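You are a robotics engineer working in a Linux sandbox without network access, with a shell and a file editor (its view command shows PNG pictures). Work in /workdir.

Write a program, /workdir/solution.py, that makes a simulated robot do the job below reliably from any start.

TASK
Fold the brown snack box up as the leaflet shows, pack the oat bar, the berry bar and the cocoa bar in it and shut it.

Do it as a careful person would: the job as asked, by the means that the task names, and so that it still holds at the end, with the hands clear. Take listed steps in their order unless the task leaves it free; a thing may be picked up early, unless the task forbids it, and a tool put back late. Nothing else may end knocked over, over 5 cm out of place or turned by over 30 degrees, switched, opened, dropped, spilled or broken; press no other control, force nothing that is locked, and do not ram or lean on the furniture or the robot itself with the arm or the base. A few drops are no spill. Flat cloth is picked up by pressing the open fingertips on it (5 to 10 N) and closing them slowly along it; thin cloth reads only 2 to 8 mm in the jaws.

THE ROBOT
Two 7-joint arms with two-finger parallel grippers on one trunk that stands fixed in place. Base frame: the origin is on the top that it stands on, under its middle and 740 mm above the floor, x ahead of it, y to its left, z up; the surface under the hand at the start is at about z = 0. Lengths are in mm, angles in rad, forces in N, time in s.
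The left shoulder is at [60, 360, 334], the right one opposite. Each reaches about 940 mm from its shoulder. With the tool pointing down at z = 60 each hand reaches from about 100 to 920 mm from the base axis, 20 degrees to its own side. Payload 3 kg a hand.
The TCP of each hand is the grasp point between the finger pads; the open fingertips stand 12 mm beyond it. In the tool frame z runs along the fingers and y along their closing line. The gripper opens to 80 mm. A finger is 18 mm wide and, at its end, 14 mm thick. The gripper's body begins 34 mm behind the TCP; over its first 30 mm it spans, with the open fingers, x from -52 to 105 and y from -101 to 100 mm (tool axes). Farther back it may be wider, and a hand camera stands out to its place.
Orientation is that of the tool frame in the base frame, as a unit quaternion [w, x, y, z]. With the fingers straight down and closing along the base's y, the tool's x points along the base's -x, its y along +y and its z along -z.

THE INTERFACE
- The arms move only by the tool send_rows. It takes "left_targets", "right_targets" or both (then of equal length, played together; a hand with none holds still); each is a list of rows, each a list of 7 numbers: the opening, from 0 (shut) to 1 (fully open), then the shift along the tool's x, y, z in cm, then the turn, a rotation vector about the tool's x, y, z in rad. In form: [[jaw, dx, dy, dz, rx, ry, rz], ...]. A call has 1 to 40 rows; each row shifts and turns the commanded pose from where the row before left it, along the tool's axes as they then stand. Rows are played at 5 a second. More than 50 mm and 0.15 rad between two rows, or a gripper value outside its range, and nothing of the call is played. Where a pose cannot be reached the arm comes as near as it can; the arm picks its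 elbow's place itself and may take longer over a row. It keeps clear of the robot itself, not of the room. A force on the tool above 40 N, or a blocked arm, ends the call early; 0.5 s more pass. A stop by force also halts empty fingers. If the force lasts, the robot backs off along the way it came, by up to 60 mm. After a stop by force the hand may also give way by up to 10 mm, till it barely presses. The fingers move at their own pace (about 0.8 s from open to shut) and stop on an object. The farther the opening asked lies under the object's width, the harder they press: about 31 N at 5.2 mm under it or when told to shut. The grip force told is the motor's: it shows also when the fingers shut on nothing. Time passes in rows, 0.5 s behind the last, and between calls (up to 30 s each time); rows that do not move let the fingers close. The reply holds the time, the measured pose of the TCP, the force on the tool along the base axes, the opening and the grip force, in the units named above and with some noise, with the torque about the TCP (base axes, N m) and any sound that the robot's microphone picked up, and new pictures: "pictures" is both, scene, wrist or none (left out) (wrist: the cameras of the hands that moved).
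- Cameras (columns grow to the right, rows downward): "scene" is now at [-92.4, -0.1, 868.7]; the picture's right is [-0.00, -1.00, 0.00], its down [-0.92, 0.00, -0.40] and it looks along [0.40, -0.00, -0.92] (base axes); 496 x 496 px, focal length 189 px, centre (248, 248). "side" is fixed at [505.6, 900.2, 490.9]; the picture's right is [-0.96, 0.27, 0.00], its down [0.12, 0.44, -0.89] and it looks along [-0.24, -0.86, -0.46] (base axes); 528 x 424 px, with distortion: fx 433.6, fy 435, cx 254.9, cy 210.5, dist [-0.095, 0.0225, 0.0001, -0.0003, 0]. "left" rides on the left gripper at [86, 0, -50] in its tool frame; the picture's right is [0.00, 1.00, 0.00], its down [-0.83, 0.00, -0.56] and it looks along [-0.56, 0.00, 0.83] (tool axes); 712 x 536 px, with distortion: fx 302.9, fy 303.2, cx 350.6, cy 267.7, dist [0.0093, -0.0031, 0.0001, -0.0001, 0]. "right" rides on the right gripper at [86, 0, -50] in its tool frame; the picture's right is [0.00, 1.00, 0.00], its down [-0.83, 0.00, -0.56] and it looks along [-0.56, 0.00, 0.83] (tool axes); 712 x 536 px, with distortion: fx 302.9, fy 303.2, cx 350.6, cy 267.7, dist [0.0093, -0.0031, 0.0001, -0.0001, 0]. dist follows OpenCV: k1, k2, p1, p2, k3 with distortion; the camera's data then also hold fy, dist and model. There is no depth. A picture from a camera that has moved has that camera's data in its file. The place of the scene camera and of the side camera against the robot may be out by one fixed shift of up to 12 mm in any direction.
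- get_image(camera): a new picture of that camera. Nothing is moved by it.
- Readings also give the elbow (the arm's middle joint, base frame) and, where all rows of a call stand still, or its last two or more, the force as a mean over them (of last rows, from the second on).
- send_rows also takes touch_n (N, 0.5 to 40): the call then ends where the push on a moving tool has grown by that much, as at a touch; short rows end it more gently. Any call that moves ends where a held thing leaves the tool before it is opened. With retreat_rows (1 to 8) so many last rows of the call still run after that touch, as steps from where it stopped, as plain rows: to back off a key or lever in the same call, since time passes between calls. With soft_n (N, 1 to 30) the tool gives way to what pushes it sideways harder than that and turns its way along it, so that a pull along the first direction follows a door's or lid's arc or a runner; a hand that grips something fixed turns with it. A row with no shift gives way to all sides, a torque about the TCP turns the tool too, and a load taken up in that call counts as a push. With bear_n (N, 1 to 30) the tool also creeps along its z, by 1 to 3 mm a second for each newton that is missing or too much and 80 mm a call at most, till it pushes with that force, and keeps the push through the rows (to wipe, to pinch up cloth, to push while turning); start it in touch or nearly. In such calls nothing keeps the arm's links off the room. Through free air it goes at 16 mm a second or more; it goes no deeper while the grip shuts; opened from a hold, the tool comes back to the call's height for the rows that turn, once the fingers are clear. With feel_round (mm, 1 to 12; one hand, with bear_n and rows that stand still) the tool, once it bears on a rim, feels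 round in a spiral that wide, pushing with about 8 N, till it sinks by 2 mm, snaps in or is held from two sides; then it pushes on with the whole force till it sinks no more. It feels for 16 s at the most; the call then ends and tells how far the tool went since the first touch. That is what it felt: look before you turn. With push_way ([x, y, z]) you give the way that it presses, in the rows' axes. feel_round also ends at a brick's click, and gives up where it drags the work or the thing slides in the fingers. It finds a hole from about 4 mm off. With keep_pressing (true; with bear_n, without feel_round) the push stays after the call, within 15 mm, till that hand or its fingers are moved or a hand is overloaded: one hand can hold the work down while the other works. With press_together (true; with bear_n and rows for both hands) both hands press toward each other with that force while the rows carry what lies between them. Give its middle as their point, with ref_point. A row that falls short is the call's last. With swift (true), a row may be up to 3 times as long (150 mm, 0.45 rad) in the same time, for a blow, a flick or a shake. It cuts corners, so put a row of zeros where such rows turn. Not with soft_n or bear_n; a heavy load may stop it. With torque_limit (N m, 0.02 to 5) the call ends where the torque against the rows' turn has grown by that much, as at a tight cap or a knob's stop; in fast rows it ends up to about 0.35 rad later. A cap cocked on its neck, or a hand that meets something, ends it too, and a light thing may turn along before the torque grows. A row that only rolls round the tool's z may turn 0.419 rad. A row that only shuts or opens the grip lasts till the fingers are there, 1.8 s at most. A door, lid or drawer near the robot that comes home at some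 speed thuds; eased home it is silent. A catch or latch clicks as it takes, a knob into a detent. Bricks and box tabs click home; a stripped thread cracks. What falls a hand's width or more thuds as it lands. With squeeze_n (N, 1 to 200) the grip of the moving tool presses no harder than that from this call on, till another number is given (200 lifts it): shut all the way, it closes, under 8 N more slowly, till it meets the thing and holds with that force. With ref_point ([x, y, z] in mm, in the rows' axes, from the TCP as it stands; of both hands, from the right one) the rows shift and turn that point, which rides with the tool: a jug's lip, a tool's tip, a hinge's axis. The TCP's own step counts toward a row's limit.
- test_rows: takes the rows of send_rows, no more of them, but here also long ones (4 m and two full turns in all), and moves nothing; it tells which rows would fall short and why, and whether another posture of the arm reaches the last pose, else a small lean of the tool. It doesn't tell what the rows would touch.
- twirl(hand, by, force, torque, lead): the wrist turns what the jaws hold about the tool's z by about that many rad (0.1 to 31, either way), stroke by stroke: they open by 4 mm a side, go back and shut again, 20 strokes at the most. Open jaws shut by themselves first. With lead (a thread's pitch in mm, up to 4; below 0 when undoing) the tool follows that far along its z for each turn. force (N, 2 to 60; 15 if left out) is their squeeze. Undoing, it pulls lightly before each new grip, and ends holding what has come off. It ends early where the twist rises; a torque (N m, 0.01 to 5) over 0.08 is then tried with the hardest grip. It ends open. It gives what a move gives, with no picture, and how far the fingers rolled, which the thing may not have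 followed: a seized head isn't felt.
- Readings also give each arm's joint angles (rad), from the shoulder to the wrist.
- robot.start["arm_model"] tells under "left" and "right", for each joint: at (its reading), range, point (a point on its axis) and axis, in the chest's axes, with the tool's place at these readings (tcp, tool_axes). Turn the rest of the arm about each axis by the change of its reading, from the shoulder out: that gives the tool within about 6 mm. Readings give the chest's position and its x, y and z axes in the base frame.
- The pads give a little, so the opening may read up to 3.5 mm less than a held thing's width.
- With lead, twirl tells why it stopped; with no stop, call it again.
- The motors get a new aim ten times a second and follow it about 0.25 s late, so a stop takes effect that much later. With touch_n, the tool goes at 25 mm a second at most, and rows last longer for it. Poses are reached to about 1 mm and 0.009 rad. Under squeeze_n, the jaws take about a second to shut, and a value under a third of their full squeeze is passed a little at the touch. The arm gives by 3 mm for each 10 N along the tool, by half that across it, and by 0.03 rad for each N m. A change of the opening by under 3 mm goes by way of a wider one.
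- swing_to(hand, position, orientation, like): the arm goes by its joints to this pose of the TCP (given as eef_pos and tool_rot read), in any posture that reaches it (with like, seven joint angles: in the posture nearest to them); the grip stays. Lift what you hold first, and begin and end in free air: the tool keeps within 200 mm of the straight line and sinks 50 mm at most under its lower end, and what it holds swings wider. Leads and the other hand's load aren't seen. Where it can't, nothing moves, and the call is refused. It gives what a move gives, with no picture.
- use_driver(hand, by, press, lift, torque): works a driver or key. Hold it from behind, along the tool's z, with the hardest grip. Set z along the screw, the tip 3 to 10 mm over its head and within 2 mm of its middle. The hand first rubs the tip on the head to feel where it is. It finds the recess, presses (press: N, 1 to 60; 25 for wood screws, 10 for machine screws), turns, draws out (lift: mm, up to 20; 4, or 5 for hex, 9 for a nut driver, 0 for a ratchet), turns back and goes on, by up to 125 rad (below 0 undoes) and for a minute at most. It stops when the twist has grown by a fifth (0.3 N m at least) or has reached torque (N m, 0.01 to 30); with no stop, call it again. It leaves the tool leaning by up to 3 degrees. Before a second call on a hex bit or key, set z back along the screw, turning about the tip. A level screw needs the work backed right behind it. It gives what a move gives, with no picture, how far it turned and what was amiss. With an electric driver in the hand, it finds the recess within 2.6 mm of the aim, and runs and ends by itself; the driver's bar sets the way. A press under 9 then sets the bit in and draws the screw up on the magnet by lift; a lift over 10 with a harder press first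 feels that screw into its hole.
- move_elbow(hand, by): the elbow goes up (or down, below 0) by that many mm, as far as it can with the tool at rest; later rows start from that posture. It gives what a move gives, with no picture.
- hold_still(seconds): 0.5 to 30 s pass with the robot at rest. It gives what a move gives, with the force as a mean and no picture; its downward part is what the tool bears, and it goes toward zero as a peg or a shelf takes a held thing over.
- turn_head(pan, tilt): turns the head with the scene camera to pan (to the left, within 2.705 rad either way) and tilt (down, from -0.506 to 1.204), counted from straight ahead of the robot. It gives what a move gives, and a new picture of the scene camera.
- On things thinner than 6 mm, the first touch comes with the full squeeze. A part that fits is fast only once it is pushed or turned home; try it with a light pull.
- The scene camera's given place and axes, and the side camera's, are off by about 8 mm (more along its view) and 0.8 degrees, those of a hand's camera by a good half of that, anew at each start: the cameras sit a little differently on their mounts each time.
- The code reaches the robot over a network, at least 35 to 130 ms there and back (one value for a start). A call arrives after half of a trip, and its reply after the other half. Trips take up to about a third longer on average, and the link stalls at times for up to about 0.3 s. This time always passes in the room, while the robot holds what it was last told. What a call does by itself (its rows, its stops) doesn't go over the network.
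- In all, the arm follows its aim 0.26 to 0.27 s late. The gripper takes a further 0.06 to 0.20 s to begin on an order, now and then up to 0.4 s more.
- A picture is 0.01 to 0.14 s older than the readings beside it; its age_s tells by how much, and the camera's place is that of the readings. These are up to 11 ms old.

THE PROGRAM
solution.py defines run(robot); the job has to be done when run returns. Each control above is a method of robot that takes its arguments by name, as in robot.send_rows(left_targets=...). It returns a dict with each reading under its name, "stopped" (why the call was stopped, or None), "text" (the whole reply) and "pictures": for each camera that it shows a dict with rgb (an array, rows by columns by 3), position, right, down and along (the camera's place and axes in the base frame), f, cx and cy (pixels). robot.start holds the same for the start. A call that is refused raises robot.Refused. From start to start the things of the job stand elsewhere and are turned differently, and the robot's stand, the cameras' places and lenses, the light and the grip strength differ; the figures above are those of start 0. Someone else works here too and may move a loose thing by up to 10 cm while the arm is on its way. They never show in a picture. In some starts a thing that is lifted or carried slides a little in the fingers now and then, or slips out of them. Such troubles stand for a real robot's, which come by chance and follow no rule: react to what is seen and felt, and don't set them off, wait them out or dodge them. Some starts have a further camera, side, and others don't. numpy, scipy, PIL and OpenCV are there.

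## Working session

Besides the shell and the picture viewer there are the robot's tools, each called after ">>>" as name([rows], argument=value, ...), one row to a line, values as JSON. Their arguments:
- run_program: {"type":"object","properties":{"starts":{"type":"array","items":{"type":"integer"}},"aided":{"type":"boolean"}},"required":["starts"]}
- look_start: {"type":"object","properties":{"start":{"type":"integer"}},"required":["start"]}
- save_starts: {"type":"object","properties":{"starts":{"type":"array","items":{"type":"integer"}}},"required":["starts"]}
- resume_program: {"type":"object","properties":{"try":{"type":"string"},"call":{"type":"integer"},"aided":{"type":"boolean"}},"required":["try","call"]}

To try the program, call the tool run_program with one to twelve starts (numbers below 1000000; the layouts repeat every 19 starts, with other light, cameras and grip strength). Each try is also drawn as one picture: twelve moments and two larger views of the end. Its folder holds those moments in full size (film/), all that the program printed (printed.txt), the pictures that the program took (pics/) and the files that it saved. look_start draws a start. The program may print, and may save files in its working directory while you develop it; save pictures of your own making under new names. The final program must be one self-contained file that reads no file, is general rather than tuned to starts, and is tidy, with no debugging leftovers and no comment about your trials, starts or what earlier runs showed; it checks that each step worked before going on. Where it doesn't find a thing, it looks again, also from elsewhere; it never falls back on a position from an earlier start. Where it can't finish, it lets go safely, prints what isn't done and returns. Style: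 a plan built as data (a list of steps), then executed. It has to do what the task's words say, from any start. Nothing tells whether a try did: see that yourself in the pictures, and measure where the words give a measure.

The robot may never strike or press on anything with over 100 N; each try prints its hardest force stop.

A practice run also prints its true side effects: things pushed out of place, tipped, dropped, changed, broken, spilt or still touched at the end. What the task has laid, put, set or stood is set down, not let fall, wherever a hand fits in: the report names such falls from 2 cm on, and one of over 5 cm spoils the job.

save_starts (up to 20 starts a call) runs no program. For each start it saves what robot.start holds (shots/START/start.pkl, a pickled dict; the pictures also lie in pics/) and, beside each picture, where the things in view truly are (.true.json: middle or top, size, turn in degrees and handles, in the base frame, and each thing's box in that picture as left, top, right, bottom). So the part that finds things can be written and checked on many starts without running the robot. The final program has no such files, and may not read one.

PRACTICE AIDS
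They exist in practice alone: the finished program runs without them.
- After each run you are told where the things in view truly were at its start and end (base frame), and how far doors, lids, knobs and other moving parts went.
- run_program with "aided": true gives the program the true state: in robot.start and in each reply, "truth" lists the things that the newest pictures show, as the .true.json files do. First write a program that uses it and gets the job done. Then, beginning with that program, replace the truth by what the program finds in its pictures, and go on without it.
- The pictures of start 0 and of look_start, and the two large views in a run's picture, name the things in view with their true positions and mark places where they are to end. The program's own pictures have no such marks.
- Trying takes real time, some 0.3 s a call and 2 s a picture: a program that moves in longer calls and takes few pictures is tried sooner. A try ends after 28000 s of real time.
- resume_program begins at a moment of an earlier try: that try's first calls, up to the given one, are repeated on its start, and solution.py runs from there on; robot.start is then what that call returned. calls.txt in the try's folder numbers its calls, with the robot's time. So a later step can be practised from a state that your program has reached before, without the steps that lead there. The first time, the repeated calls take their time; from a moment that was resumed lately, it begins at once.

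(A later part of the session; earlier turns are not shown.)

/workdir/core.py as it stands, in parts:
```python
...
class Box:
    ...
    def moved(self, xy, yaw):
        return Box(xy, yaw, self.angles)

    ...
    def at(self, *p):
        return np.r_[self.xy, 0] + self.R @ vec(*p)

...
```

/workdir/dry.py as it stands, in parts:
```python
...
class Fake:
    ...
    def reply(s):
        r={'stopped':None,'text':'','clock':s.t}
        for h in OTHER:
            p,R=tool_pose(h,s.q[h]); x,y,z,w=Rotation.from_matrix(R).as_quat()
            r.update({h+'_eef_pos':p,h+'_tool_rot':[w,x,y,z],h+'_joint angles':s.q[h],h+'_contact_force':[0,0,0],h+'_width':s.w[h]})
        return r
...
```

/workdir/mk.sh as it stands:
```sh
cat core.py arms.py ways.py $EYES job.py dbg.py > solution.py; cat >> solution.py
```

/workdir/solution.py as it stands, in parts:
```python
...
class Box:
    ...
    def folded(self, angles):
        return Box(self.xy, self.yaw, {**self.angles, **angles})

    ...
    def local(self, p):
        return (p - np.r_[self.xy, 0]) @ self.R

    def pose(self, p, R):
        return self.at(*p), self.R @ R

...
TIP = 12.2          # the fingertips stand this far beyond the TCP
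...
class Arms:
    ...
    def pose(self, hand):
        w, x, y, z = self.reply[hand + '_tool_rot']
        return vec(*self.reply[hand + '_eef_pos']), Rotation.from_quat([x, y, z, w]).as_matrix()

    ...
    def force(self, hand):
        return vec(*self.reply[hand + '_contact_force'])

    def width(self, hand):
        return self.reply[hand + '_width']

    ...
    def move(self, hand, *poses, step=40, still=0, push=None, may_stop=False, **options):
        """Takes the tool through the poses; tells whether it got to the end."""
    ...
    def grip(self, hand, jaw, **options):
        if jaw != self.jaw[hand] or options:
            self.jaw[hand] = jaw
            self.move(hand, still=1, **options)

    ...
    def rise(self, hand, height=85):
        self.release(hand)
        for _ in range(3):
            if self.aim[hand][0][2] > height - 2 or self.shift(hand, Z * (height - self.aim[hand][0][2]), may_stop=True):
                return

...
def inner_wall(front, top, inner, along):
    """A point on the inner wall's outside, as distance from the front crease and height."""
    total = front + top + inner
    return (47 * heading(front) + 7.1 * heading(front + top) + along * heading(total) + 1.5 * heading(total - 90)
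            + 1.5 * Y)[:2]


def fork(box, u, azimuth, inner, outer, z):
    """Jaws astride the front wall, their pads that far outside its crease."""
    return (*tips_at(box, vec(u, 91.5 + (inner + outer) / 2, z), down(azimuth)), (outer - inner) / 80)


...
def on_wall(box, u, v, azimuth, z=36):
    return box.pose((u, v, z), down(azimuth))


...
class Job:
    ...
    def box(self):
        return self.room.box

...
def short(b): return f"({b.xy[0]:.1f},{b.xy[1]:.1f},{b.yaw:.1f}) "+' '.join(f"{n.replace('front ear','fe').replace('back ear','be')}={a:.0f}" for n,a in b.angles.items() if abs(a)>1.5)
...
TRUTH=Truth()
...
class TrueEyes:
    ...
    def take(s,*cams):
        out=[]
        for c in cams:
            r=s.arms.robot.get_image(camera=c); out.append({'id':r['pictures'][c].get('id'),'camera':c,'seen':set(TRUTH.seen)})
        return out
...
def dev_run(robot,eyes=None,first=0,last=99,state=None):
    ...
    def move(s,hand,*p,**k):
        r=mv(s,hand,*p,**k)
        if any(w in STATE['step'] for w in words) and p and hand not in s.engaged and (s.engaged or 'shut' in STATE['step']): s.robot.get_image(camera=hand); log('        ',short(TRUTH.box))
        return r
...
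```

```bash
cd /workdir; grep -n "def roll_over" -A48 old/ops_084.py | cut -c1-220
```

```text
256:    def roll_over(self):
257-        arms = self.arms
258-        hand, (u, az) = self.pair(self.fork_ways(), holding(self.box, [(u, v) for u in (-20, 0, 20) for v in (-118, -170)], (90, -90), (0, -20)),
259-                                  lambda w, h: abs(h.detail[1] + 118) / 8)
260-        self.eyes.look(hand)
261-        def go(*points, **kw):
262-            arms.move(hand, *[self.fork(u, az, *p) for p in points], step=8, **kw); st(self); self.eyes.look(hand)
263-        def behind(*angles):
264-            out, z = chain(*angles, 36); return out + 14.3, out + 54.3, z
265-        f, t, i = (self.box.angles[n] for n in ('front', 'top', 'inner'))
266-        first = behind(f, t, i)
267-        arms.move(hand, self.fork(u, az, first[0] + 12, first[1] + 12, first[2]))
268-        go(first, behind((f + 83) / 2, t + 3, i + 1), behind(83, t + 12, i + 4))
269-        go(behind(84, 72, 13), behind(85, 80, 15))
270-        go((-23, 9, 44), (-23, 5, 38))
271-        go((-25, 2, 28), (-26, 2, 20))
272-        go((-17, 2, 20))
273-        arms.move(hand, self.fork(u, az, -3.5, -3.5, 20), still=3); st(self); self.eyes.look(hand)
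274-        arms.grip(hand, 0.4); arms.rise(hand); arms.grip(hand, 0.0)
275-        arms.move(hand, self.box.pose((u, 88, 70), down(az))); arms.move(hand, still=10, bear_n=20); self.eyes.look(hand)
276-        arms.rise(hand); arms.rise(OTHER[hand])
277-
278-    def tipped(self, u, az, angle, z=36):
279-        """A hand on the front wall, with the tray tipped that far about the back crease."""
280-        R, pivot = rot(X, angle), vec(0, -91.5, 1.5)
281-        return self.box.pose(pivot + R @ (vec(u, 88, z) - pivot), R @ down(az))
282-
283-    def back_wall(self, end=0, top=90):
284-        arms = self.arms
285-        ways = [Way(hand, 0.5, [self.tipped(u, az, 0, 85)] + [self.tipped(u, az, a) for a in (0, 30, 60, 90)], abs(u) / 10, (u, az))
286-                for u in (-30, 0, 30) for az in (0, 180) for hand in OTHER]
287-        track = arms.choose(ways, ('box',)); print('  tip', why(self.room, track))
288-        hand = arms.begin(track); u, az = track.way.detail
289-        arms.move(hand, track.way.poses[1]); arms.grip(hand, 0.0); st(self)
290-        for part in ((0, 45), (45, top)):
291-            arms.move(hand, *[self.tipped(u, az, a) for a in np.linspace(*part, 9)[1:]]); st(self); self.eyes.look(hand, 'scene')
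292-        arms.wait(10)
293-        arms.move(hand, *[self.tipped(u, az, a) for a in np.linspace(top, end, 15)[1:]])
294-        arms.grip(hand, 0.5); arms.move(hand, self.tipped(u, az, end, 85)); self.eyes.look(hand, 'scene')
295-
296-    def pusher(self, back, lid, reach, tilt, u, az, lean, off=0, up=0):
297-        """The open jaws behind the lid, the front finger's inner edge that far from the lid's crease."""
298-        a = back + lid
299-        R = rot(X, tilt) @ rot(Y, lean) @ down(az)
300-        normal, along, across = rot(X, -a) @ -Z, rot(X, -a) @ -Y, rot(X, tilt) @ Y
301-        edge = vec(u, -91.5, 1.5) + rot(X, -back) @ (-47 * Y) + normal * (1.5 + 8.7 * abs(normal @ R[:, 0]))
302-        if a < 60:
303-            edge += 174.5 * along + rot(X, tilt - 15) @ (-11 * Z) - 14.3 * across + vec(0, -off, up)
304-        else:
```

```bash
cd /workdir; sed -n 499,545p runs/092_start54/log.txt | sed -E 's/side\+=[0-9]+ side-=[0-9]+ //; s/be\+=[0-9]+ be-=[0-9]+ //; s/ +/ /g' | cut -c1-200; grep -h "click" runs/0*/log.txt runs/0*/printed.txt 2>/dev/null | cut -c1-220 | head -20
```

```text
 465 825.4 == STEP 16 fold_on_lid wing+ real 825 cpu 82
 465 825.4 begin 28 r[-89,-50,90,1]
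 466 830.1 swing l [ -0.7 291.3 380.1] F [ 0.2 -0.5 0. ] w 80.0
 467 831.4 send_ r [ 44. -616.5 369.7] F [ 0.9 -0.2 -0.4] w 40.0
 468 836.8 swing r [-89.2 -49.8 85.3] F [0.2 0.1 0.8] w 40.0
 469 836.8 fit_box [114] (282.4,238.4,0.3) fe+=84 fe-=86 front=52 top=53 inner=61 back=29 flap=59 0.0s
 470 838.1 send_ r [-88.8 -50.4 36.1] F [ 0.5 -0.1 0.6] w 40.0
 471 839.4 send_ r [-88.9 -50.9 35.5] F [0.5 0.1 0.3] w 2.7
 472 841.2 send_ r [-144.6 -98.2 36.9] F [4.1 1.5 1.7] w 3.0
 473 843.3 send_ r [-86.2 -50.9 37.2] F [-0.9 -0.2 0.1] w 39.6
 474 844.4 send_ r [-89. -49.8 84. ] F [-0.6 1.3 0.4] w 39.6
 475 844.4 fit_box [115] (230.0,184.4,-3.7) fe+=84 fe-=86 front=42 top=53 inner=61 back=30 lid=-2 flap=59 0.0s
 475 844.4 begin 24 l[89,-50,90,1]
 476 851.0 swing r [ 136. -555.2 369.7] F [ 0. -0.4 -0.2] w 39.6
 477 852.4 send_ l [ 27.4 347.8 380.2] F [0.2 1.3 0.1] w 40.0
 478 855.5 swing l [ 88.8 -50.4 84.9] F [-0.1 0.3 -0.5] w 40.0
 479 855.5 fit_box [116] (230.0,184.4,-3.7) fe+=84 fe-=86 front=42 top=53 inner=61 back=30 lid=-2 flap=59 0.0s
 480 856.9 send_ l [ 88.6 -49.3 36.7] F [ 0.7 -0.4 1.2] w 40.0
 481 858.1 send_ l [ 88.5 -49.3 36.8] F [-0.4 -0.5 -0.6] w 2.5
 482 859.0 send_ l [ 89.2 -40.5 37.4] F [ 6.1 -4.2 1.5] w 2.6
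 483 860.6 send_ l [ 90.9 -51.9 37.1] F [ 0.4 0.3 -0.1] w 39.2
 484 861.7 send_ l [ 88.9 -48.8 83.7] F [ 0.7 0. -0.1] w 39.2
 485 861.7 fit_box [117] (231.8,188.4,-1.1) fe+=85 fe-=86 front=43 top=53 inner=61 back=31 lid=-2 flap=59 0.0s
 485 861.7 begin 33 l[-55,-225,0,-15] bo17
 486 864.8 send_ l [ 83.1 -45.8 83.5] F [ 0.4 -0.9 -0.5] w 79.4
 487 868.1 swing l [ -57.9 -201.8 119.6] F [0.6 0.3 0.5] w 79.4
 487 868.1 swing off [-0.28, 0.0, 0.28, -0.0, -0.02, 0.0, 0.01]
 488 868.1 fit_box [118] (231.7,188.4,-1.0) fe+=85 fe-=86 front=43 top=53 inner=61 back=31 lid=-2 flap=58 0.0s
 489 869.9 send_ l [ -59. -216.5 55.8] F [-0. 0.5 0.6] w 79.4
 490 871.1 send_ l [ -58.3 -223.8 23.1] F [ 0.6 -0.3 0.1] w 79.4
 491 873.3 send_ l [ -58. -223.9 16.9] F [-0.1 2. 6.8] w 79.3 bear_n=7
 492 874.2 send_ l [ -58. -223.9 16.7] F [-1.5 4.7 15.8] w 79.3
 493 875.7 send_ l [ -58. -223.9 16.6] F [ 0.6 6.7 24.5] w 79.3 bear_n=25
 493 875.7 begin 31 r[-270,1]
 494 876.9 send_ r [ 108.1 -564.8 369.8] F [-0.3 -0.6 -0.1] w 0.1
 495 879.6 swing r [ 137. -270.9 82.7] F [-0.3 -0.4 0.2] w 0.1
 497 879.6 fit_box [119, 120] (231.8,188.4,-1.2) fe+=85 fe-=86 front=43 top=53 inner=61 flap=58 0.0s
 498 881.2 send_ r [ 135.7 -270.9 16.9] F [0.4 0.5 1.3] w 0.1
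 499 883.3 send_ r [ 136. -270.9 13.4] F [ 0.2 -0.5 3.6] w 0.1 bear_n=3
 500 885.5 send_ r [ 126.4 -272.6 13.4] F [15.2 -5.1 0. ] w 0.1 bear_n=17
 501 887.4 send_ r [ 115.1 -270.6 34.6] F [ 0. -0.3 0.9] w 0.1 bear_n=17
 502 888.3 send_ r [ 138.9 -271.1 38.7] F [-0.4 -0.4 0.6] w 0.1
 503 889.3 send_ r [ 135.6 -271.1 18.6] F [ 0.3 -0.1 -0.3] w 0.1
 504 891.4 send_ r [ 135.6 -271. 13.5] F [-0.7 -0.7 2.9] w 0.1 bear_n=3
 505 893.6 send_ r [ 125.2 -271.2 13.7] F [14.5 -2.3 1.6] w 0.1 bear_n=17
 506 895.5 send_ r [ 115.6 -271.3 35.2] F [ 9.4 -1.8 0.3] w 0.1 bear_n=17
 507 896.3 send_ r [ 138.1 -270.9 38.3] F [ 0.6 0.1 -0.6] w 0.1
   > heard: click, click
FAILED 13 roll the front wall over till its tabs click the left hand was stopped: stopped in row 2 (left hand): the force on the tool passed its limit at 49 N (the readings are from after the stop); the commanded pose is
FAILED 13 roll the front wall over till its tabs click the left hand was stopped: stopped in row 3 (left hand): the force on the tool passed its limit at 40 N (the readings are from after the stop); the commanded pose is
FAILED 13 roll the front wall over till its tabs click no hand gets at the box
FAILED 13 roll the front wall over till its tabs click the left hand was stopped: stopped in row 3 (left hand): the force on the tool passed its limit at 41 N (the readings are from after the stop); the commanded pose is
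FAILED 13 roll the front wall over till its tabs click the left hand was stopped: stopped in row 5 (left hand): the force on the tool passed its limit at 40 N (the readings are from after the stop); the commanded pose is
FAILED 13 roll the front wall over till its tabs click the card does not stay folded
```

```bash
cd /workdir; grep -l "heard" runs/*/printed.txt runs/*/log.txt runs/*/calls.txt 2>/dev/null; for f in $(grep -l "heard: click" runs/*/printed.txt); do echo $f; grep -B14 -A6 "heard: click" $f | cut -c1-200; done; grep -l "inner=9[0-9]\|in 9[0-9]" runs/*/printed.txt | tail -30
```

```text
runs/066_start8/printed.txt
runs/066_start8/printed.txt
   BOX [289.7 -57.6] 0.1  side+=88 fe+=90 fe-=90 be+=86 be-=85 front=90 top=74 inner=106
 | l [24.9 88.  33.7] F [-2.3  2.7 14.8] w 9.3 | r [  20.3 -123.4   17.1] F [-2.5  1.4 24.7] w 79.6
   BOX [289.6 -58.1] 0.2 
 | l [25.  88.4 33.5] F [-4.5  3.5 20.8] w 9.3 | r [  20.2 -123.    17.1] F [-2.5  1.  24.5] w 79.6
   BOX [289.6 -58.1] 0.2 
 | l [25.1 88.3 33.4] F [-6.   5.8 33.1] w 9.3 | r [  20.2 -123.1   17.1] F [-3.4  1.6 24.8] w 79.6
   BOX [289.6 -58.1] 0.2 
   BOX [289.6 -58.1] 0.2  top=76 inner=102
   BOX [289.6 -58.1] 0.2 
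   > heard: click, click
 | l [26.2 85.8 62.4] F [-5.7  0.6 18.2] w 0.0 | r [  20.3 -123.1   17.1] F [-2.3  2.1 24.9] w 79.7
   BOX [289.9 -58. ] 0.0  top=86 inner=93
   BOX [289.9 -58. ] 0.0 
real 117 {'get_image': [11, 14.1], 'send_rows': [9, 19.6]}
runs/065_start8/printed.txt
runs/066_start8/printed.txt
runs/067_start8/printed.txt
runs/068_start8/printed.txt
runs/069_start8/printed.txt
runs/070_start8/printed.txt
runs/071_start8/printed.txt
runs/072_start8/printed.txt
runs/073_start8/printed.txt
runs/074_start8/printed.txt
runs/075_start8/printed.txt
runs/076_start8/printed.txt
runs/077_start8/printed.txt
runs/078_start8/printed.txt
runs/079_start8/printed.txt
runs/080_start8/printed.txt
runs/081_start8/printed.txt
runs/082_start8/printed.txt
runs/083_start8/printed.txt
runs/084_start8/printed.txt
```

```bash
cd /workdir; python3 - <<'E'
import json
t=json.load(open('shots/0/pics/000_scene.true.json')) if __import__('os').path.exists('shots/0/pics/000_scene.true.json') else None
import glob
print(glob.glob('shots/0/*')[:10])
for x in (t if isinstance(t,list) else t.get('things',t)):
    if 'box' in x['name']: print(json.dumps(x)[:420])
E
```

```text
['shots/0/start.pkl', 'shots/0/pics']
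{"name": "brown snack box", "centre": [191.0, -192.0, 2.0], "size": [173.0, 183.0, 3.0], "yaw": 169.0, "tilt": 0, "foot_top_z": [0.0, 3.0], "box": [265, 245, 307, 286]}
{"name": "brown snack box inside", "top": [191.0, -194.0, 3.0], "size": [146.0, 146.0], "yaw": 169.0}
{"name": "brown snack box left back ear", "centre": [277.0, -326.0, 2.0], "handles": [[263.0, -344.0, 2.0]], "moves": "turns", "axis": [-0.98, 0.2, 0.0], "pivot": [283.0, -300.0, 2.0], "now": 0.0, "shut_open": [90.0, 0.0], "box": [307, 243, 318, 253]}
{"name": "brown snack box left side", "centre": [299.0, -213.0, 2.0], "moves": "turns", "axis": [-0.2, -0.98, 0.0], "pivot": [276.0, -209.0, 2.0], "now": 0.0, "shut_open": [90.0, 0.0], "box": [271, 236, 307, 251]}
{"name": "brown snack box left front ear", "centre": [322.0, -98.0, 2.0], "handles": [[317.0, -74.0, 2.0]], "moves": "turns", "axis": [0.98, -0.2, 0.0], "pivot": [317.0, -127.0, 2.0], "now": -0.0, "shut_open": [90.0, 0.0], "box": [260, 235, 272, 244]}
{"name": "brown snack box left lid wing", "centre": [245.0, -436.0, 2.0], "handles": [[255.0, -448.0, 2.0]], "moves": "turns", "axis": [-0.2, -0.98, 0.0], "pivot": [228.0, -429.0, 2.0], "now": 0.0, "shut_open": [90.0, 0.0], "box": [318, 248, 348, 257]}
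```

```bash
cd /workdir; cut -c1-200 runs/066_start8/printed.txt | head -40; echo; cut -c1-200 runs/065_start8/printed.txt | head -50; echo; cut -c1-200 runs/067_start8/printed.txt | head -60; cat runs/066_start8/solution.py | tail -25
```

```text
   BOX [289.7 -57.6] 0.1  side+=88 fe+=90 fe-=90 be+=86 be-=85 front=90 top=74 inner=106
 | l [24.9 88.  33.7] F [-2.3  2.7 14.8] w 9.3 | r [  20.3 -123.4   17.1] F [-2.5  1.4 24.7] w 79.6
   BOX [289.6 -58.1] 0.2 
 | l [25.  88.4 33.5] F [-4.5  3.5 20.8] w 9.3 | r [  20.2 -123.    17.1] F [-2.5  1.  24.5] w 79.6
   BOX [289.6 -58.1] 0.2 
 | l [25.1 88.3 33.4] F [-6.   5.8 33.1] w 9.3 | r [  20.2 -123.1   17.1] F [-3.4  1.6 24.8] w 79.6
   BOX [289.6 -58.1] 0.2 
   BOX [289.6 -58.1] 0.2  top=76 inner=102
   BOX [289.6 -58.1] 0.2 
   > heard: click, click
 | l [26.2 85.8 62.4] F [-5.7  0.6 18.2] w 0.0 | r [  20.3 -123.1   17.1] F [-2.3  2.1 24.9] w 79.7
   BOX [289.9 -58. ] 0.0  top=86 inner=93
   BOX [289.9 -58. ] 0.0 
real 117 {'get_image': [11, 14.1], 'send_rows': [9, 19.6]}

   BOX [288.8 -58. ] 0.0  side+=79 side-=76 fe+=87 fe-=85 be+=86 be-=85 front=4
  pair 17 ('left', (-12, 0), {'joints': 23}) ('right', (0, -58, -90, 0), {'joints': 23, 'box': 12})
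   swing off [-0.08, -0.0, 0.08, -0.0, -0.02, 0.0, 0.01]
   BOX [289.2 -58.2] -0.0 
 edge 99.0 1.1 [ 1.6 13.6  6.3] up [90.4 35.7] [2.4 4.5 0.6]
   BOX [289.3 -58. ] 0.1  front=5
 edge 98.7 1.1 [ 2.  11.   4.8] up [77.7 54.7] [-0.9  3.2 -0.2]
   BOX [289.4 -58. ] 0.2  front=31 top=9 inner=8
 | l [ 12.9 103.   99.5] F [1.3 1.1 1.7] w 0.1
   BOX [289.4 -58. ] 0.2  fe-=87 front=81 top=12
 | l [13.1 74.6 89.3] F [-1.1  2.8  4.7] w 0.1
   BOX [289.4 -58. ] 0.2  fe+=112 fe-=106 front=94 top=26 inner=13
 | l [13.8 64.7 72.4] F [-0.  -0.8  6.9] w 0.1
   BOX [289.4 -58. ] 0.2  side+=81 side-=81 fe+=109 fe-=111 top=60
   BOX [289.6 -58. ] 0.2  side+=79 fe+=88 fe-=85 front=51 top=32 inner=2
  pair 26 ('left', (25, 180), {'box': -9}) ('right', (20, -118, 90, -20), {})
   swing off [-0.1, 0.0, 0.11, -0.0, 0.04, 0.01, -0.03]
   swing off [-0.08, -0.0, 0.08, 0.0, 0.0, 0.0, -0.0]
   BOX [289.5 -57.7] 0.2 
 | l [ 24.7 104.9  94.7] F [ 0.7  1.4 -0.7] w 39.7
   BOX [289.5 -57.7] 0.2  fe-=89 front=85 top=41 inner=3
 | l [25.6 86.7 66.5] F [ 1.7 -0.9  3.8] w 40.0
   BOX [289.5 -57.7] 0.2  side+=85 fe+=95 fe-=95 front=88 top=70 inner=17
 | l [25.6 81.3 53.9] F [ 1.  -0.5  5.1] w 28.1
   BOX [289.5 -57.7] 0.2  side+=90 fe+=91 fe-=91 top=96
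 | l [25.1 79.3 32.6] F [0.1 0.1 5.1] w 28.2
   BOX [289.5 -57.7] 0.2  inner=49
 | l [25.4 82.6 32.2] F [ 1.2 -2.2  4.7] w 21.0
   BOX [289.5 -57.7] 0.2  inner=61
 | l [25.2 86.3 33.5] F [-2.2 -3.4  7.1] w 13.2
   BOX [289.4 -57.5] 0.3  side+=88 top=73 inner=98
   BOX [289.4 -57.5] 0.3  top=70 inner=107
   BOX [289.4 -58. ] 0.2  side-=88
real 115 {'get_image': [21, 27.8], 'swing_to': [6, 11.9], 'send_rows': [33, 70.2], 'hold_still': [1, 3.1]}

   BOX [289.8 -58. ] 0.0  side+=89 side-=89 fe-?=90 be+=86 be-=85 front=89 top=86 inner=93
  carry ('right', (-89, 50, -90), {})
   > right hand out of reach, approached as far as the arm can: row 22 (row 22: the arm would meet the robot's body; short by
Traceback (most recent call last):
  File "solution.py", line 855, in run
    j.carry(Box((232,200),0),(1,-1)); j.lid_part('wing+',160)
    ~~~~~~~^^^^^^^^^^^^^^^^^^^^^^^^^
  File "solution.py", line 778, in carry
    arms.move(hand, *[b.pose((u, v, z), down(az)) for b in stops[1:]])
    ~~~~~~~~~^^^^^^^^^^^^^^^^^^^^^^^^^^^^^^^^^^^^^^^^^^^^^^^^^^^^^^^^^
  File "solution.py", line 429, in move
    raise Trouble(f'the {hand} hand was stopped: {stopped}')
<run_path>.Trouble: the right hand was stopped: out of reach
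real 48 {'get_image': [3, 3.3], 'send_rows': [6, 15.6], 'swing_to': [2, 4.2]}
        self.eyes.look(hand)
        def go(*points, **kw):
            arms.move(hand, *[self.fork(u, az, *p) for p in points], step=8, **kw); st(self); self.eyes.look(hand)
        def behind(*angles):
            out, z = chain(*angles, 36); return out + 14.3, out + 54.3, z
        f, t, i = (self.box.angles[n] for n in ('front', 'top', 'inner'))
        first = behind(f, t, i)
        arms.move(hand, self.fork(u, az, first[0] + 12, first[1] + 12, first[2]))
        go(first, behind((f + 83) / 2, t + 3, i + 1), behind(83, t + 12, i + 4))
        go(behind(84, 72, 13), behind(85, 80, 15))
        go((-23, 9, 44), (-23, 5, 38))
        go((-25, 2, 28), (-26, 2, 20))
        go((-17, 2, 20))
        arms.move(hand, self.fork(u, az, -3.5, -3.5, 20), still=3); st(self); self.eyes.look(hand)
        arms.grip(hand, 0.4); self.eyes.look(hand)
        arms.rise(hand); arms.rise(OTHER[hand])
def run(robot):
    j=Job(robot); j.eyes.look('scene','left','right'); a=j.arms; h='left'
    a.jaw[h]=0
    for k in range(3):
        a.shift(h,-3*Z,still=2); st(j); j.eyes.look(h)
    a.grip(h,0.4); j.eyes.look(h); a.rise(h); j.eyes.look(h); a.grip(h,0)
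    R=a.aim[h][1]
    a.move(h,(j.box.at(25,88,70),R)); a.move(h,still=10,bear_n=20); st(j); j.eyes.look(h)
    a.rise(h,120); j.eyes.look(h,'scene')
```

```bash
cd /workdir; wc -l runs/065_start8/calls.txt; tail -32 runs/065_start8/calls.txt | cut -c1-200; head -5 runs/065_start8/calls.txt | cut -c1-300; sed -n '355,372p' runs/092_start54/calls.txt | cut -c1-200; diff <(cut -c1-120 runs/092_start46/calls.txt | head -400) <(cut -c1-120 runs/093_start46/calls.txt | head -400) | head -20
```

```text
315 runs/065_start8/calls.txt
284 469.2 s send_rows
285 469.2 s get_image
286 470.3 s send_rows
287 473.5 s swing_to
288 474.7 s send_rows
289 477.6 s swing_to
290 480.5 s swing_to
291 481.5 s send_rows
292 483.3 s send_rows
293 484.0 s send_rows
294 485.4 s send_rows
295 485.5 s get_image
296 486.4 s send_rows
297 489.0 s send_rows
298 489.0 s get_image
299 490.8 s send_rows
300 490.9 s get_image
301 492.1 s send_rows
302 492.1 s get_image
303 494.1 s send_rows
304 494.1 s get_image
305 495.4 s send_rows
306 495.5 s get_image
307 496.9 s send_rows
308 497.0 s get_image
309 499.0 s send_rows
310 499.1 s get_image
311 500.1 s send_rows
312 501.0 s send_rows
313 501.1 s get_image
314 501.2 s get_image
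315 501.2 s get_image
1 0.1 s get_image
2 1.3 s send_rows
3 4.3 s swing_to
4 4.4 s get_image
5 6.0 s send_rows
355 660.9 s send_rows
356 662.8 s swing_to
357 663.0 s get_image
358 663.2 s get_image
359 665.1 s send_rows
360 667.5 s swing_to
361 670.5 s swing_to
362 670.6 s get_image
363 670.8 s get_image
364 672.1 s send_rows
365 674.4 s send_rows
366 675.2 s send_rows
367 676.7 s send_rows
368 677.5 s send_rows
369 677.7 s get_image
370 680.8 s send_rows
371 680.9 s get_image
372 682.6 s send_rows
12,400c12,372
< 12 15.0 s send_rows
< 13 16.2 s send_rows
< 14 19.8 s send_rows
< 15 21.4 s send_rows
< 16 22.8 s send_rows
< 17 23.6 s send_rows
< 18 27.8 s swing_to
< 19 27.9 s get_image
< 20 28.0 s get_image
< 21 28.2 s get_image
< 22 29.5 s send_rows
< 23 31.4 s swing_to
< 24 31.5 s get_image
< 25 31.6 s get_image
< 26 33.8 s swing_to
< 27 36.0 s swing_to
< 28 36.0 s get_image
< 29 36.2 s get_image
< 30 38.4 s swing_to
```

```bash
cd /workdir; paste <(sed -n 8,24p runs/092_start46/calls.txt) <(sed -n 8,24p runs/093_start46/calls.txt); sed -n 10,32p runs/092_start46/log.txt | cut -c1-200; paste <(sed -n 8,24p runs/090_start27/calls.txt) <(sed -n 8,24p runs/091_start27/calls.txt); diff <(cut -d' ' -f1,2,4 runs/090_start27/calls.txt) <(cut -d' ' -f1,2,4 runs/091_start27/calls.txt) | head -5
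```

```text
8 8.1 s send_rows	8 8.1 s send_rows
9 11.3 s swing_to	9 11.3 s swing_to
10 11.4 s get_image	10 11.4 s get_image
11 11.5 s get_image	11 11.5 s get_image
12 15.0 s send_rows	12 14.9 s send_rows
13 16.2 s send_rows	13 16.3 s send_rows
14 19.8 s send_rows	14 19.9 s send_rows
15 21.4 s send_rows	15 21.7 s send_rows
16 22.8 s send_rows	16 23.1 s send_rows
17 23.6 s send_rows	17 24.1 s send_rows
18 27.8 s swing_to	18 28.4 s swing_to
19 27.9 s get_image	19 28.4 s get_image
20 28.0 s get_image	20 28.5 s get_image
21 28.2 s get_image	21 28.6 s get_image
22 29.5 s send_rows	22 30.0 s send_rows
23 31.4 s swing_to	23 32.1 s swing_to
24 31.5 s get_image	24 32.1 s get_image
   7    6.4    begin 142 l[1] ah4 ea2
   8    8.1      send_ l [129.1 552.4 379.8] F [-0.4 -0.6 -1. ] w 56.1
   9   11.3      swing l [305.6 -66.6 309.7] F [ 0.2 -0.7 -0.4] w 56.1
  11   11.3    find_leaflet [4, 5]  (array([415., -79.]), 1.0) 0.0s
  12   15.0      send_ l [272.6 -63.4 248.8] F [0.4 0.2 0. ] w 56.1 touch_n=4
  13   16.2      send_ l [272.7 -63.3 248.9] F [0.4 0.5 0.3] w 2.8
  14   19.8      send_ l [370.5 -68.5 249.8] F [ 1.6 -0.4  0.5] w 2.8
  15   21.4      send_ l [370.3 -68.6 249.7] F [-0.6  0.5  0.6] w 56.1
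  16   22.8      send_ l [403.9 -72.1 309.1] F [0.3 0.4 0.1] w 56.1
  17   23.6      send_ l [403.1 -70.9 340.3] F [-0.7  0.3 -0.5] w 56.1
  18   27.8      swing l [129.  551.6 379.9] F [ 0.6 -0.9 -0.3] w 56.1
  21   27.8    find_leaflet [6, 7, 8]  None 0.0s
  21   27.8    begin 118 l[0]
  22   29.5      send_ l [129.1 551.6 379.9] F [ 0.5 -0.2 -0.3] w 80.0
  23   31.4      swing l [232.7 456.2 319.3] F [ 1.1  0.6 -0.1] w 80.0
  25   31.4    find_leaflet [9, 10]  None 0.0s
  26   33.8      swing l [128.5 552.  379.4] F [ 0.4 -0.   0.1] w 80.0
  26   33.8    begin 110 r[0]
  27   36.0      swing r [ 256.  -435.7  319.4] F [-0.4  0.3  0.7] w 80.1
  29   36.0    find_leaflet [11, 12]  (array([514., -79.]), 0.0) 0.0s
  29   36.0 == STEP 2 calibrate real 29 cpu 2
  30   38.4      swing r [ 131.2 -357.5  370.3] F [ 0.1  0.7 -0.8] w 80.1
  30   38.4    begin 34 l[0]
8 8.7 s send_rows	8 8.8 s send_rows
9 12.0 s swing_to	9 12.1 s swing_to
10 12.1 s get_image	10 12.2 s get_image
11 12.3 s get_image	11 12.4 s get_image
12 15.8 s send_rows	12 15.9 s send_rows
13 17.2 s send_rows	13 17.4 s send_rows
14 20.9 s send_rows	14 20.9 s send_rows
15 22.1 s send_rows	15 22.2 s send_rows
16 23.6 s send_rows	16 23.9 s send_rows
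17 24.4 s send_rows	17 24.6 s send_rows
18 28.9 s swing_to	18 29.1 s swing_to
19 29.1 s get_image	19 29.2 s get_image
20 29.2 s get_image	20 29.4 s get_image
21 29.4 s get_image	21 29.6 s get_image
22 30.9 s send_rows	22 30.9 s send_rows
23 32.9 s swing_to	23 33.0 s swing_to
24 33.1 s get_image	24 33.2 s get_image
6,13c6,13
< 6 7.3 get_image
< 7 7.5 get_image
< 8 8.7 send_rows
< 9 12.0 swing_to
```

```bash
cd /workdir; cat > x_roll.txt <<'E'
def run(robot):
    job=dev_run(robot,first=99); arms=job.arms; job.eyes.take('left','scene'); job.room.box=TRUTH.box.folded({}); hand='left'; u=25; az=180; arms.engaged.add('right')
    print(short(job.box))
    def show(p):
        t=arms.reply['text']; r=arms.reply; job.eyes.take(hand); a=TRUTH.box.angles
        print(np.round(p),job.box.local(arms.pose(hand)[0])[1:]-(91.5,TIP),'F',arms.force(hand)[1:],'w',arms.width(hand),'g',r['left_finger_force'],[round(a[n]) for n in('front','top','inner')],'CLICK'*('click' in t),(r['stopped'] or '')[:60])
        return 'click' in t
    def go(*points,**o): arms.move(hand,*[fork(job.box,u,az,*p) for p in points],**{'step':8,'may_stop':True,**o}); return show(points[-1])
    def press(u,v,f): arms.move(hand,on_wall(job.box,u,v,az,72)); arms.move(hand,still=12,bear_n=f,may_stop=True); c=show((u,v,f)); arms.rise(hand,72); return c
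    def behind(front, top, inner, off=0):
        out, z = inner_wall(front, top, inner, 36)
        return out + 14.3 + off, out + 54.3 + off, z
    front, top, inner = (job.box.angles[name] for name in ('front','top','inner'))
    go(behind(front, top, inner, 12), step=40)
    go(behind(front, top, inner), behind((front + 83) / 2, top + 3, inner + 1), behind(83, top + 12, inner + 4))
    go(behind(84, 72, 13), behind(85, 80, 15))
    go((-25, 33, 52), step=40, still=1)
    go((-24, 33, 39))
    go(*[(-23, outer, 38) for outer in (26, 19, 12, 5)], still=1)
E
(cat x_roll.txt; cat <<'E'
    go((-26, 2, 28),(-30,2,18)); go((-30,2,12))
    for i in (-23,-16,-9): go((i,2,12),still=2)
    go((-3.5,-3.5,12),step=40,still=3)
    go((-16,9,12),step=40,still=2); arms.rise(hand); arms.grip(hand,0.0); show((0,))
    for p in ((25,88,20),(25,88,30),(0,88,30),(0,86,30),(45,88,30),(-45,88,30)):
        if press(*p): break
    show((1,))
E
) | sh mk.sh; python3 -c "import ast;ast.parse(open('solution.py').read())"
```

```text
(no output)
```

>>> resume_program(try="065_start8", call=295, aided=true)

```text
start 8: the program ran to its end; ended at 515 s after 36 calls; force stops 1, the hardest at 40 N; side effects: sb box back is still touched; picture: runs/094_start8/film.png
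truly, at the start (base frame, mm): brown snack box middle [180.0, -29.0, 2.0], turned -177.0 degrees; oat bar middle [523.0, 417.0, 10.0], turned -24.0 degrees; brown snack box inside top [180.0, -30.0, 3.0], turned -177.0 degrees; berry bar middle [302.0, 453.0, 10.0], turned 119.0 degrees; cocoa bar middle [376.0, -563.0, 10.0], turned -75.0 degrees; battery pack middle [500.0, 270.0, 13.0], turned -168.0 degrees; leaflet middle [415.0, -79.0, 133.0], turned -89.0 degrees; charging chart middle [761.0, -50.0, 133.0], turned 90.0 degrees; brown snack box left back ear middle [297.0, -137.0, 2.0], turned to 0.0 degrees (shut 90.0, open 0.0); brown snack box left lid wing middle [294.0, -251.0, 2.0], turned to 0.0 degrees (shut 90.0, open 0.0); brown snack box left side middle [290.0, -22.0, 2.0], turned to 0.0 degrees (shut 90.0, open 0.0); brown snack box left front ear middle [283.0, 95.0, 2.0], turned to -0.0 degrees (shut 90.0, open 0.0)
truly, at the end (base frame, mm): brown snack box middle [289.0, -58.0, 2.0], turned -180.0 degrees; oat bar middle [523.0, 417.0, 10.0], turned -24.0 degrees; brown snack box inside top [289.0, -60.0, 3.0], turned -180.0 degrees; berry bar middle [302.0, 453.0, 10.0], turned 119.0 degrees; cocoa bar middle [376.0, -563.0, 10.0], turned -75.0 degrees; brown snack box back wall middle [290.0, -174.0, 1.0], turned to -0.1 degrees (shut 90.0, open 0.0); brown snack box wall top middle [289.0, 30.0, 49.0], turned to 84.7 degrees (shut 90.0, open 0.0); brown snack box inner wall middle [289.0, 26.0, 26.0], turned to 94.4 degrees (shut 90.0, open 0.0); brown snack box front wall middle [289.0, 33.0, 25.0], turned to 89.4 degrees (shut 90.0, open 0.0); brown snack box left back ear middle [350.0, -148.0, 25.0], turned to 86.3 degrees (shut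 90.0, open 0.0); brown snack box left front ear middle [347.0, 30.0, 26.0], turned to 89.6 degrees (shut 90.0, open 0.0); brown snack box right back ear middle [229.0, -149.0, 25.0], turned to 84.9 degrees (shut 90.0, open 0.0); brown snack box right front ear middle [231.0, 30.0, 26.0], turned to 89.6 degrees (shut 90.0, open 0.0); brown snack box lid middle [291.0, -284.0, 2.0], turned to 0.5 degrees (shut 90.0, open 0.0); brown snack box left side middle [376.0, -58.0, 25.0], turned to 89.0 degrees (shut 90.0, open 0.0); brown snack box left lid wing middle [391.0, -286.0, 2.0], turned to 0.1 degrees (shut 90.0, open 0.0)
truly, parts that move: brown snack box left back ear turns from 90 (shut) to 0 (open) degrees: 0 at the start, 0 to 158.1 on the way, 86.3 at the end; brown snack box left lid wing turns from 90 (shut) to 0 (open) degrees: 0 at the start, 0 to 0.2 on the way, 0.1 at the end; brown snack box left side turns from 90 (shut) to 0 (open) degrees: 0 at the start, 0 to 133.5 on the way, 89 at the end; brown snack box left front ear turns from 90 (shut) to 0 (open) degrees: -0 at the start, -0 to 148.5 on the way, 89.6 at the end; brown snack box back wall turns from 90 (shut) to 0 (open) degrees: -0 at the start, -0.2 to 0.3 on the way, -0.1 at the end; brown snack box lid turns from 90 (shut) to 0 (open) degrees: 0 at the start, -0.3 to 0.5 on the way, 0.5 at the end; brown snack box front wall turns from 90 (shut) to 0 (open) degrees: -0 at the start, -0.2 to 94.3 on the way, 89.4 at the end; brown snack box wall top turns from 90 (shut) to 0 (open) degrees: -0 at the start, -0.6 to 98.1 on the way, 84.7 at the end
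end 0 0 s; real 306 cpu 1 (0.0,0.0,0.0) 
(289.4,-58.3,0.3) side+=79 fe+=88 fe-=85 be+=86 be-=85 front=51 top=29 inner=4
[ 62. 102.  81.] [82.  80.8] F [ 0.9 -0.5] w 40.2 g 0.0 [51, 29, 4]  
[-7. 33. 82.] [12.8 81.9] F [1.3 0.6] w 39.7 g 0.1 [86, 38, 6]  
[-24.  16.  52.] [-4.7 54. ] F [-1.4  4.5] w 40.3 g 0.5 [89, 62, 27]  
[-25  33  52] [ 3.6 53.4] F [-1.3  4.9] w 58.3 g 0.9 [88, 64, 26]  
[-24  33  39] [ 3.5 41. ] F [-1.3  3.1] w 57.8 g 0.8 [88, 91, 24]  
[-23   5  38] [-9.8 40.3] F [0.2 5.5] w 28.0 g 0.0 [90, 95, 24]  
[-30   2  18] [-14.5  18.9] F [0.1 3.7] w 32.0 g 0.9 [91, 98, 44]  
[-30   2  12] [-14.3  13.5] F [-1.1  2.8] w 32.0 g 0.8 [91, 98, 49]  
[-23   2  12] [-10.7  11.5] F [-3.  -1.6] w 25.0 g 2.1 [90, 97, 60]  
[-16   2  12] [-7.8 12.6] F [-3.9  2.1] w 19.8 g 8.4 [89, 85, 79]  
[-9  2 12] [-5.  13.7] F [-3.6  4.6] w 13.7 g 16.5 [89, 72, 100]  
[-4. -4. 12.] [-3.  13.3] F [1.1 4.2] w 8.9 g 43.0 [90, 72, 108]  
[-16   9  12] [-3.  13.3] F [-2.  -0.1] w 25.2 g 0.1 [90, 75, 103]  
[0] [-2.4 72.3] F [0.5 0.5] w 0.0 g 33.8 [90, 76, 102]  
[25 88 20] [-2.4 50.4] F [ 2.4 19.3] w 0.0 g 32.5 [91, 84, 94] CLICK 
[1] [-1.5 58. ] F [-0.5 -0.4] w 0.0 g 33.5 [89, 85, 94]
```

```bash
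cd /workdir; (cat x_roll.txt; cat <<'E'
    go((-25, 2, 28),(-26,2,20)); go((-17,2,20))
    go((-3.5,-3.5,20),step=40,still=3)
    arms.grip(hand,0.4); arms.rise(hand); arms.grip(hand,0.0); show((0,))
    for p in ((25,88,6),(25,88,10),(25,88,14),(25,88,18),(25,88,22),(25,88,30),(0,88,30),(0,86,30),(45,88,30),(-45,88,30)):
        if press(*p): break
    show((1,))
E
) | sh mk.sh
```

```text
(no output)
```

>>> resume_program(try="065_start8", call=295, aided=true)

```text
start 8: the program ran to its end; ended at 548 s after 65 calls; force stops 2, the hardest at 40 N; side effects: sb box lid is still touched; picture: runs/095_start8/film.png
truly, at the start (base frame, mm): brown snack box middle [180.0, -29.0, 2.0], turned -177.0 degrees; oat bar middle [523.0, 417.0, 10.0], turned -24.0 degrees; brown snack box inside top [180.0, -30.0, 3.0], turned -177.0 degrees; berry bar middle [302.0, 453.0, 10.0], turned 119.0 degrees; cocoa bar middle [376.0, -563.0, 10.0], turned -75.0 degrees; battery pack middle [500.0, 270.0, 13.0], turned -168.0 degrees; leaflet middle [415.0, -79.0, 133.0], turned -89.0 degrees; charging chart middle [761.0, -50.0, 133.0], turned 90.0 degrees; brown snack box left back ear middle [297.0, -137.0, 2.0], turned to 0.0 degrees (shut 90.0, open 0.0); brown snack box left lid wing middle [294.0, -251.0, 2.0], turned to 0.0 degrees (shut 90.0, open 0.0); brown snack box left side middle [290.0, -22.0, 2.0], turned to 0.0 degrees (shut 90.0, open 0.0); brown snack box left front ear middle [283.0, 95.0, 2.0], turned to -0.0 degrees (shut 90.0, open 0.0)
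truly, at the end (base frame, mm): brown snack box middle [299.0, -47.0, 2.0], turned 177.0 degrees; oat bar middle [523.0, 417.0, 10.0], turned -24.0 degrees; brown snack box inside top [299.0, -49.0, 3.0], turned 177.0 degrees; berry bar middle [302.0, 453.0, 10.0], turned 119.0 degrees; cocoa bar middle [376.0, -563.0, 10.0], turned -75.0 degrees; brown snack box back wall middle [292.0, -162.0, 2.0], turned to -0.0 degrees (shut 90.0, open 0.0); brown snack box right front ear middle [243.0, 47.0, 30.0], turned to 85.6 degrees (shut 90.0, open 0.0); brown snack box left back ear middle [367.0, -142.0, 34.0], turned to 86.2 degrees (shut 90.0, open 0.0); brown snack box inner wall middle [307.0, 80.0, 43.0], turned to 41.0 degrees (shut 90.0, open 0.0); brown snack box right side middle [208.0, -42.0, 25.0], turned to 79.2 degrees (shut 90.0, open 0.0); brown snack box right back ear middle [229.0, -134.0, 30.0], turned to 84.8 degrees (shut 90.0, open 0.0); brown snack box front wall middle [306.0, 67.0, 9.0], turned to 18.1 degrees (shut 90.0, open 0.0); brown snack box lid middle [286.0, -272.0, 2.0], turned to 0.0 degrees (shut 90.0, open 0.0); brown snack box wall top middle [308.0, 89.0, 20.0], turned to 58.2 degrees (shut 90.0, open 0.0); brown snack box left lid wing middle [386.0, -281.0, 2.0], turned to 0.1 degrees (shut 90.0, open 0.0); brown snack box left front ear middle [375.0, 38.0, 35.0], turned to 87.8 degrees (shut 90.0, open 0.0)
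truly, parts that move: brown snack box left back ear turns from 90 (shut) to 0 (open) degrees: 0 at the start, 0 to 86.3 on the way, 86.2 at the end; brown snack box left lid wing turns from 90 (shut) to 0 (open) degrees: 0 at the start, 0 to 0.1 on the way, 0.1 at the end; brown snack box left side turns from 90 (shut) to 0 (open) degrees: 0 at the start, 0 to 90.4 on the way, 72.6 at the end; brown snack box left front ear turns from 90 (shut) to 0 (open) degrees: -0 at the start, -0 to 106.2 on the way, 87.8 at the end; brown snack box back wall turns from 90 (shut) to 0 (open) degrees: -0 at the start, -0.1 to -0 on the way, -0 at the end; brown snack box inner wall turns from 90 (shut) to 0 (open) degrees: 4.1 at the start, 4.1 to 77.2 on the way, 41 at the end; brown snack box right back ear turns from 90 (shut) to 0 (open) degrees: 85 at the start, 84.8 to 85 on the way, 84.8 at the end; brown snack box wall top turns from 90 (shut) to 0 (open) degrees: 29.3 at the start, 29.3 to 107.5 on the way, 58.2 at the end
end 0 0 s; real 0 cpu 1 (0.0,0.0,0.0) 
(289.4,-58.3,0.3) side+=79 fe+=88 fe-=85 be+=86 be-=85 front=51 top=29 inner=4
[ 62. 102.  81.] [82.1 81.6] F [0.4 0.2] w 40.1 g 0.1 [51, 29, 4]  
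[-7. 33. 82.] [13.  81.7] F [0.6 0.9] w 39.6 g 0.1 [86, 38, 6]  
[-24.  16.  52.] [-4.8 54.1] F [-1.5  4.4] w 40.2 g 0.7 [89, 64, 24]  
[-25  33  52] [ 3.8 54. ] F [-1.5  3. ] w 58.3 g 0.6 [88, 66, 23]  
[-24  33  39] [ 3.4 41.6] F [-0.4  4.5] w 57.6 g 0.3 [88, 92, 22]  
[-23   5  38] [-9.5 40.5] F [-0.5  6.2] w 27.7 g 0.0 [89, 95, 22]  
[-26   2  20] [-12.8  22.8] F [0.1 5.6] w 28.6 g 3.1 [91, 98, 45]  
[-17   2  20] [-8.6 21.7] F [-1.8  3.5] w 20.6 g 8.2 [90, 97, 60]  
[-4. -4. 20.] [-6.1 22.7] F [-5.5  3.3] w 16.8 g 40.8 [89, 86, 77]  
[0] [-4.8 70.8] F [-0.3 -0.2] w 0.1 g 32.8 [44, 57, 43]  
[25 88  6] [-2.9 57. ] F [-0.9  5.5] w 0.1 g 32.5 [33, 67, 53]  
[25 88 10] [-3.6 50.1] F [ 0.4 10.3] w 0.1 g 33.0 [29, 72, 57]  
[25 88 14] [-3.3 49.9] F [ 0.6 15.4] w 0.1 g 32.3 [29, 72, 57]  
[25 88 18] [-4.1 50.4] F [ 0.4 15.7] w 0.1 g 32.9 [32, 72, 56]  
[25 88 22] [-5.6 50.8] F [ 2.9 21.2] w 0.1 g 32.2 [34, 71, 56]  
[25 88 30] [-6.  50.7] F [ 1.2 28.1] w 0.1 g 32.8 [36, 70, 57]  
[ 0 88 30] [-3.5 37.4] F [-0.8  2.1] w 0.1 g 32.4 [24, 80, 65]  
[ 0 86 30] [-5.4 50.6] F [-0.5  3.1] w 0.1 g 32.5 [33, 71, 55]  stopped in row 4 (left hand): the force on the tool passed i
[45 88 30] [-1.9  6.1] F [ 7.2 14.5] w 0.1 g 32.7 [0, 108, 77]  
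[-45  88  30] [-6.1 47.1] F [0.5 2.5] w 0.1 g 32.4 [18, 100, 73]  stopped in row 6 (right hand): the force on the tool passed 
[1] [-5.1 60.2] F [0. 0.] w 0.1 g 32.5 [18, 58, 41]
```

```bash
cd /workdir; (cat x_roll.txt; cat <<'E'
    go((-25, 2, 28),(-26,2,20)); go((-17,2,20))
    go((-3.5,-3.5,20),step=40,still=3)
    arms.grip(hand,0.4); arms.rise(hand); show((0,)); arms.grip(hand,0.5)
    front, top, inner = (TRUTH.box.angles[name] for name in ('front','top','inner'))
    job.room.box=job.box.moved(job.box.at(0,2,0),job.box.yaw)
    go((70,110,90),step=40)
    go(behind(front, top, inner, 12), step=40)
    go(behind(front, top, inner), behind((front + 83) / 2, top + 3, inner + 1))
    go(behind(83, min(top + 12,66), min(inner + 4,12)),behind(84, 72, 13), behind(85, 80, 15))
    go((-25, 33, 52), step=40, still=1)
    go((-24, 33, 39))
    go(*[(-23, outer, 38) for outer in (26, 19, 12, 5)], still=1)
    go((-26, 2, 28),(-30,2,18),(-30,2,13))
    for i in (-23,-16,-9): go((i,2,13),still=2)
    go((-3.5,-3.5,13),step=40,still=3)
    go((-16,9,13),step=40,still=2); arms.rise(hand); arms.grip(hand,0.0); show((0,))
    if TRUTH.box.angles['inner']>90:
      for p in ((0,86,6),(0,86,10),(0,86,14),(0,86,18),(0,86,22),(0,86,30),(45,86,30),(-45,86,30)):
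        if press(*p): break
    show((1,)); print([k for k in arms.reply if not k.startswith(('left','right'))])
E
) | sh mk.sh
```

```text
(no output)
```

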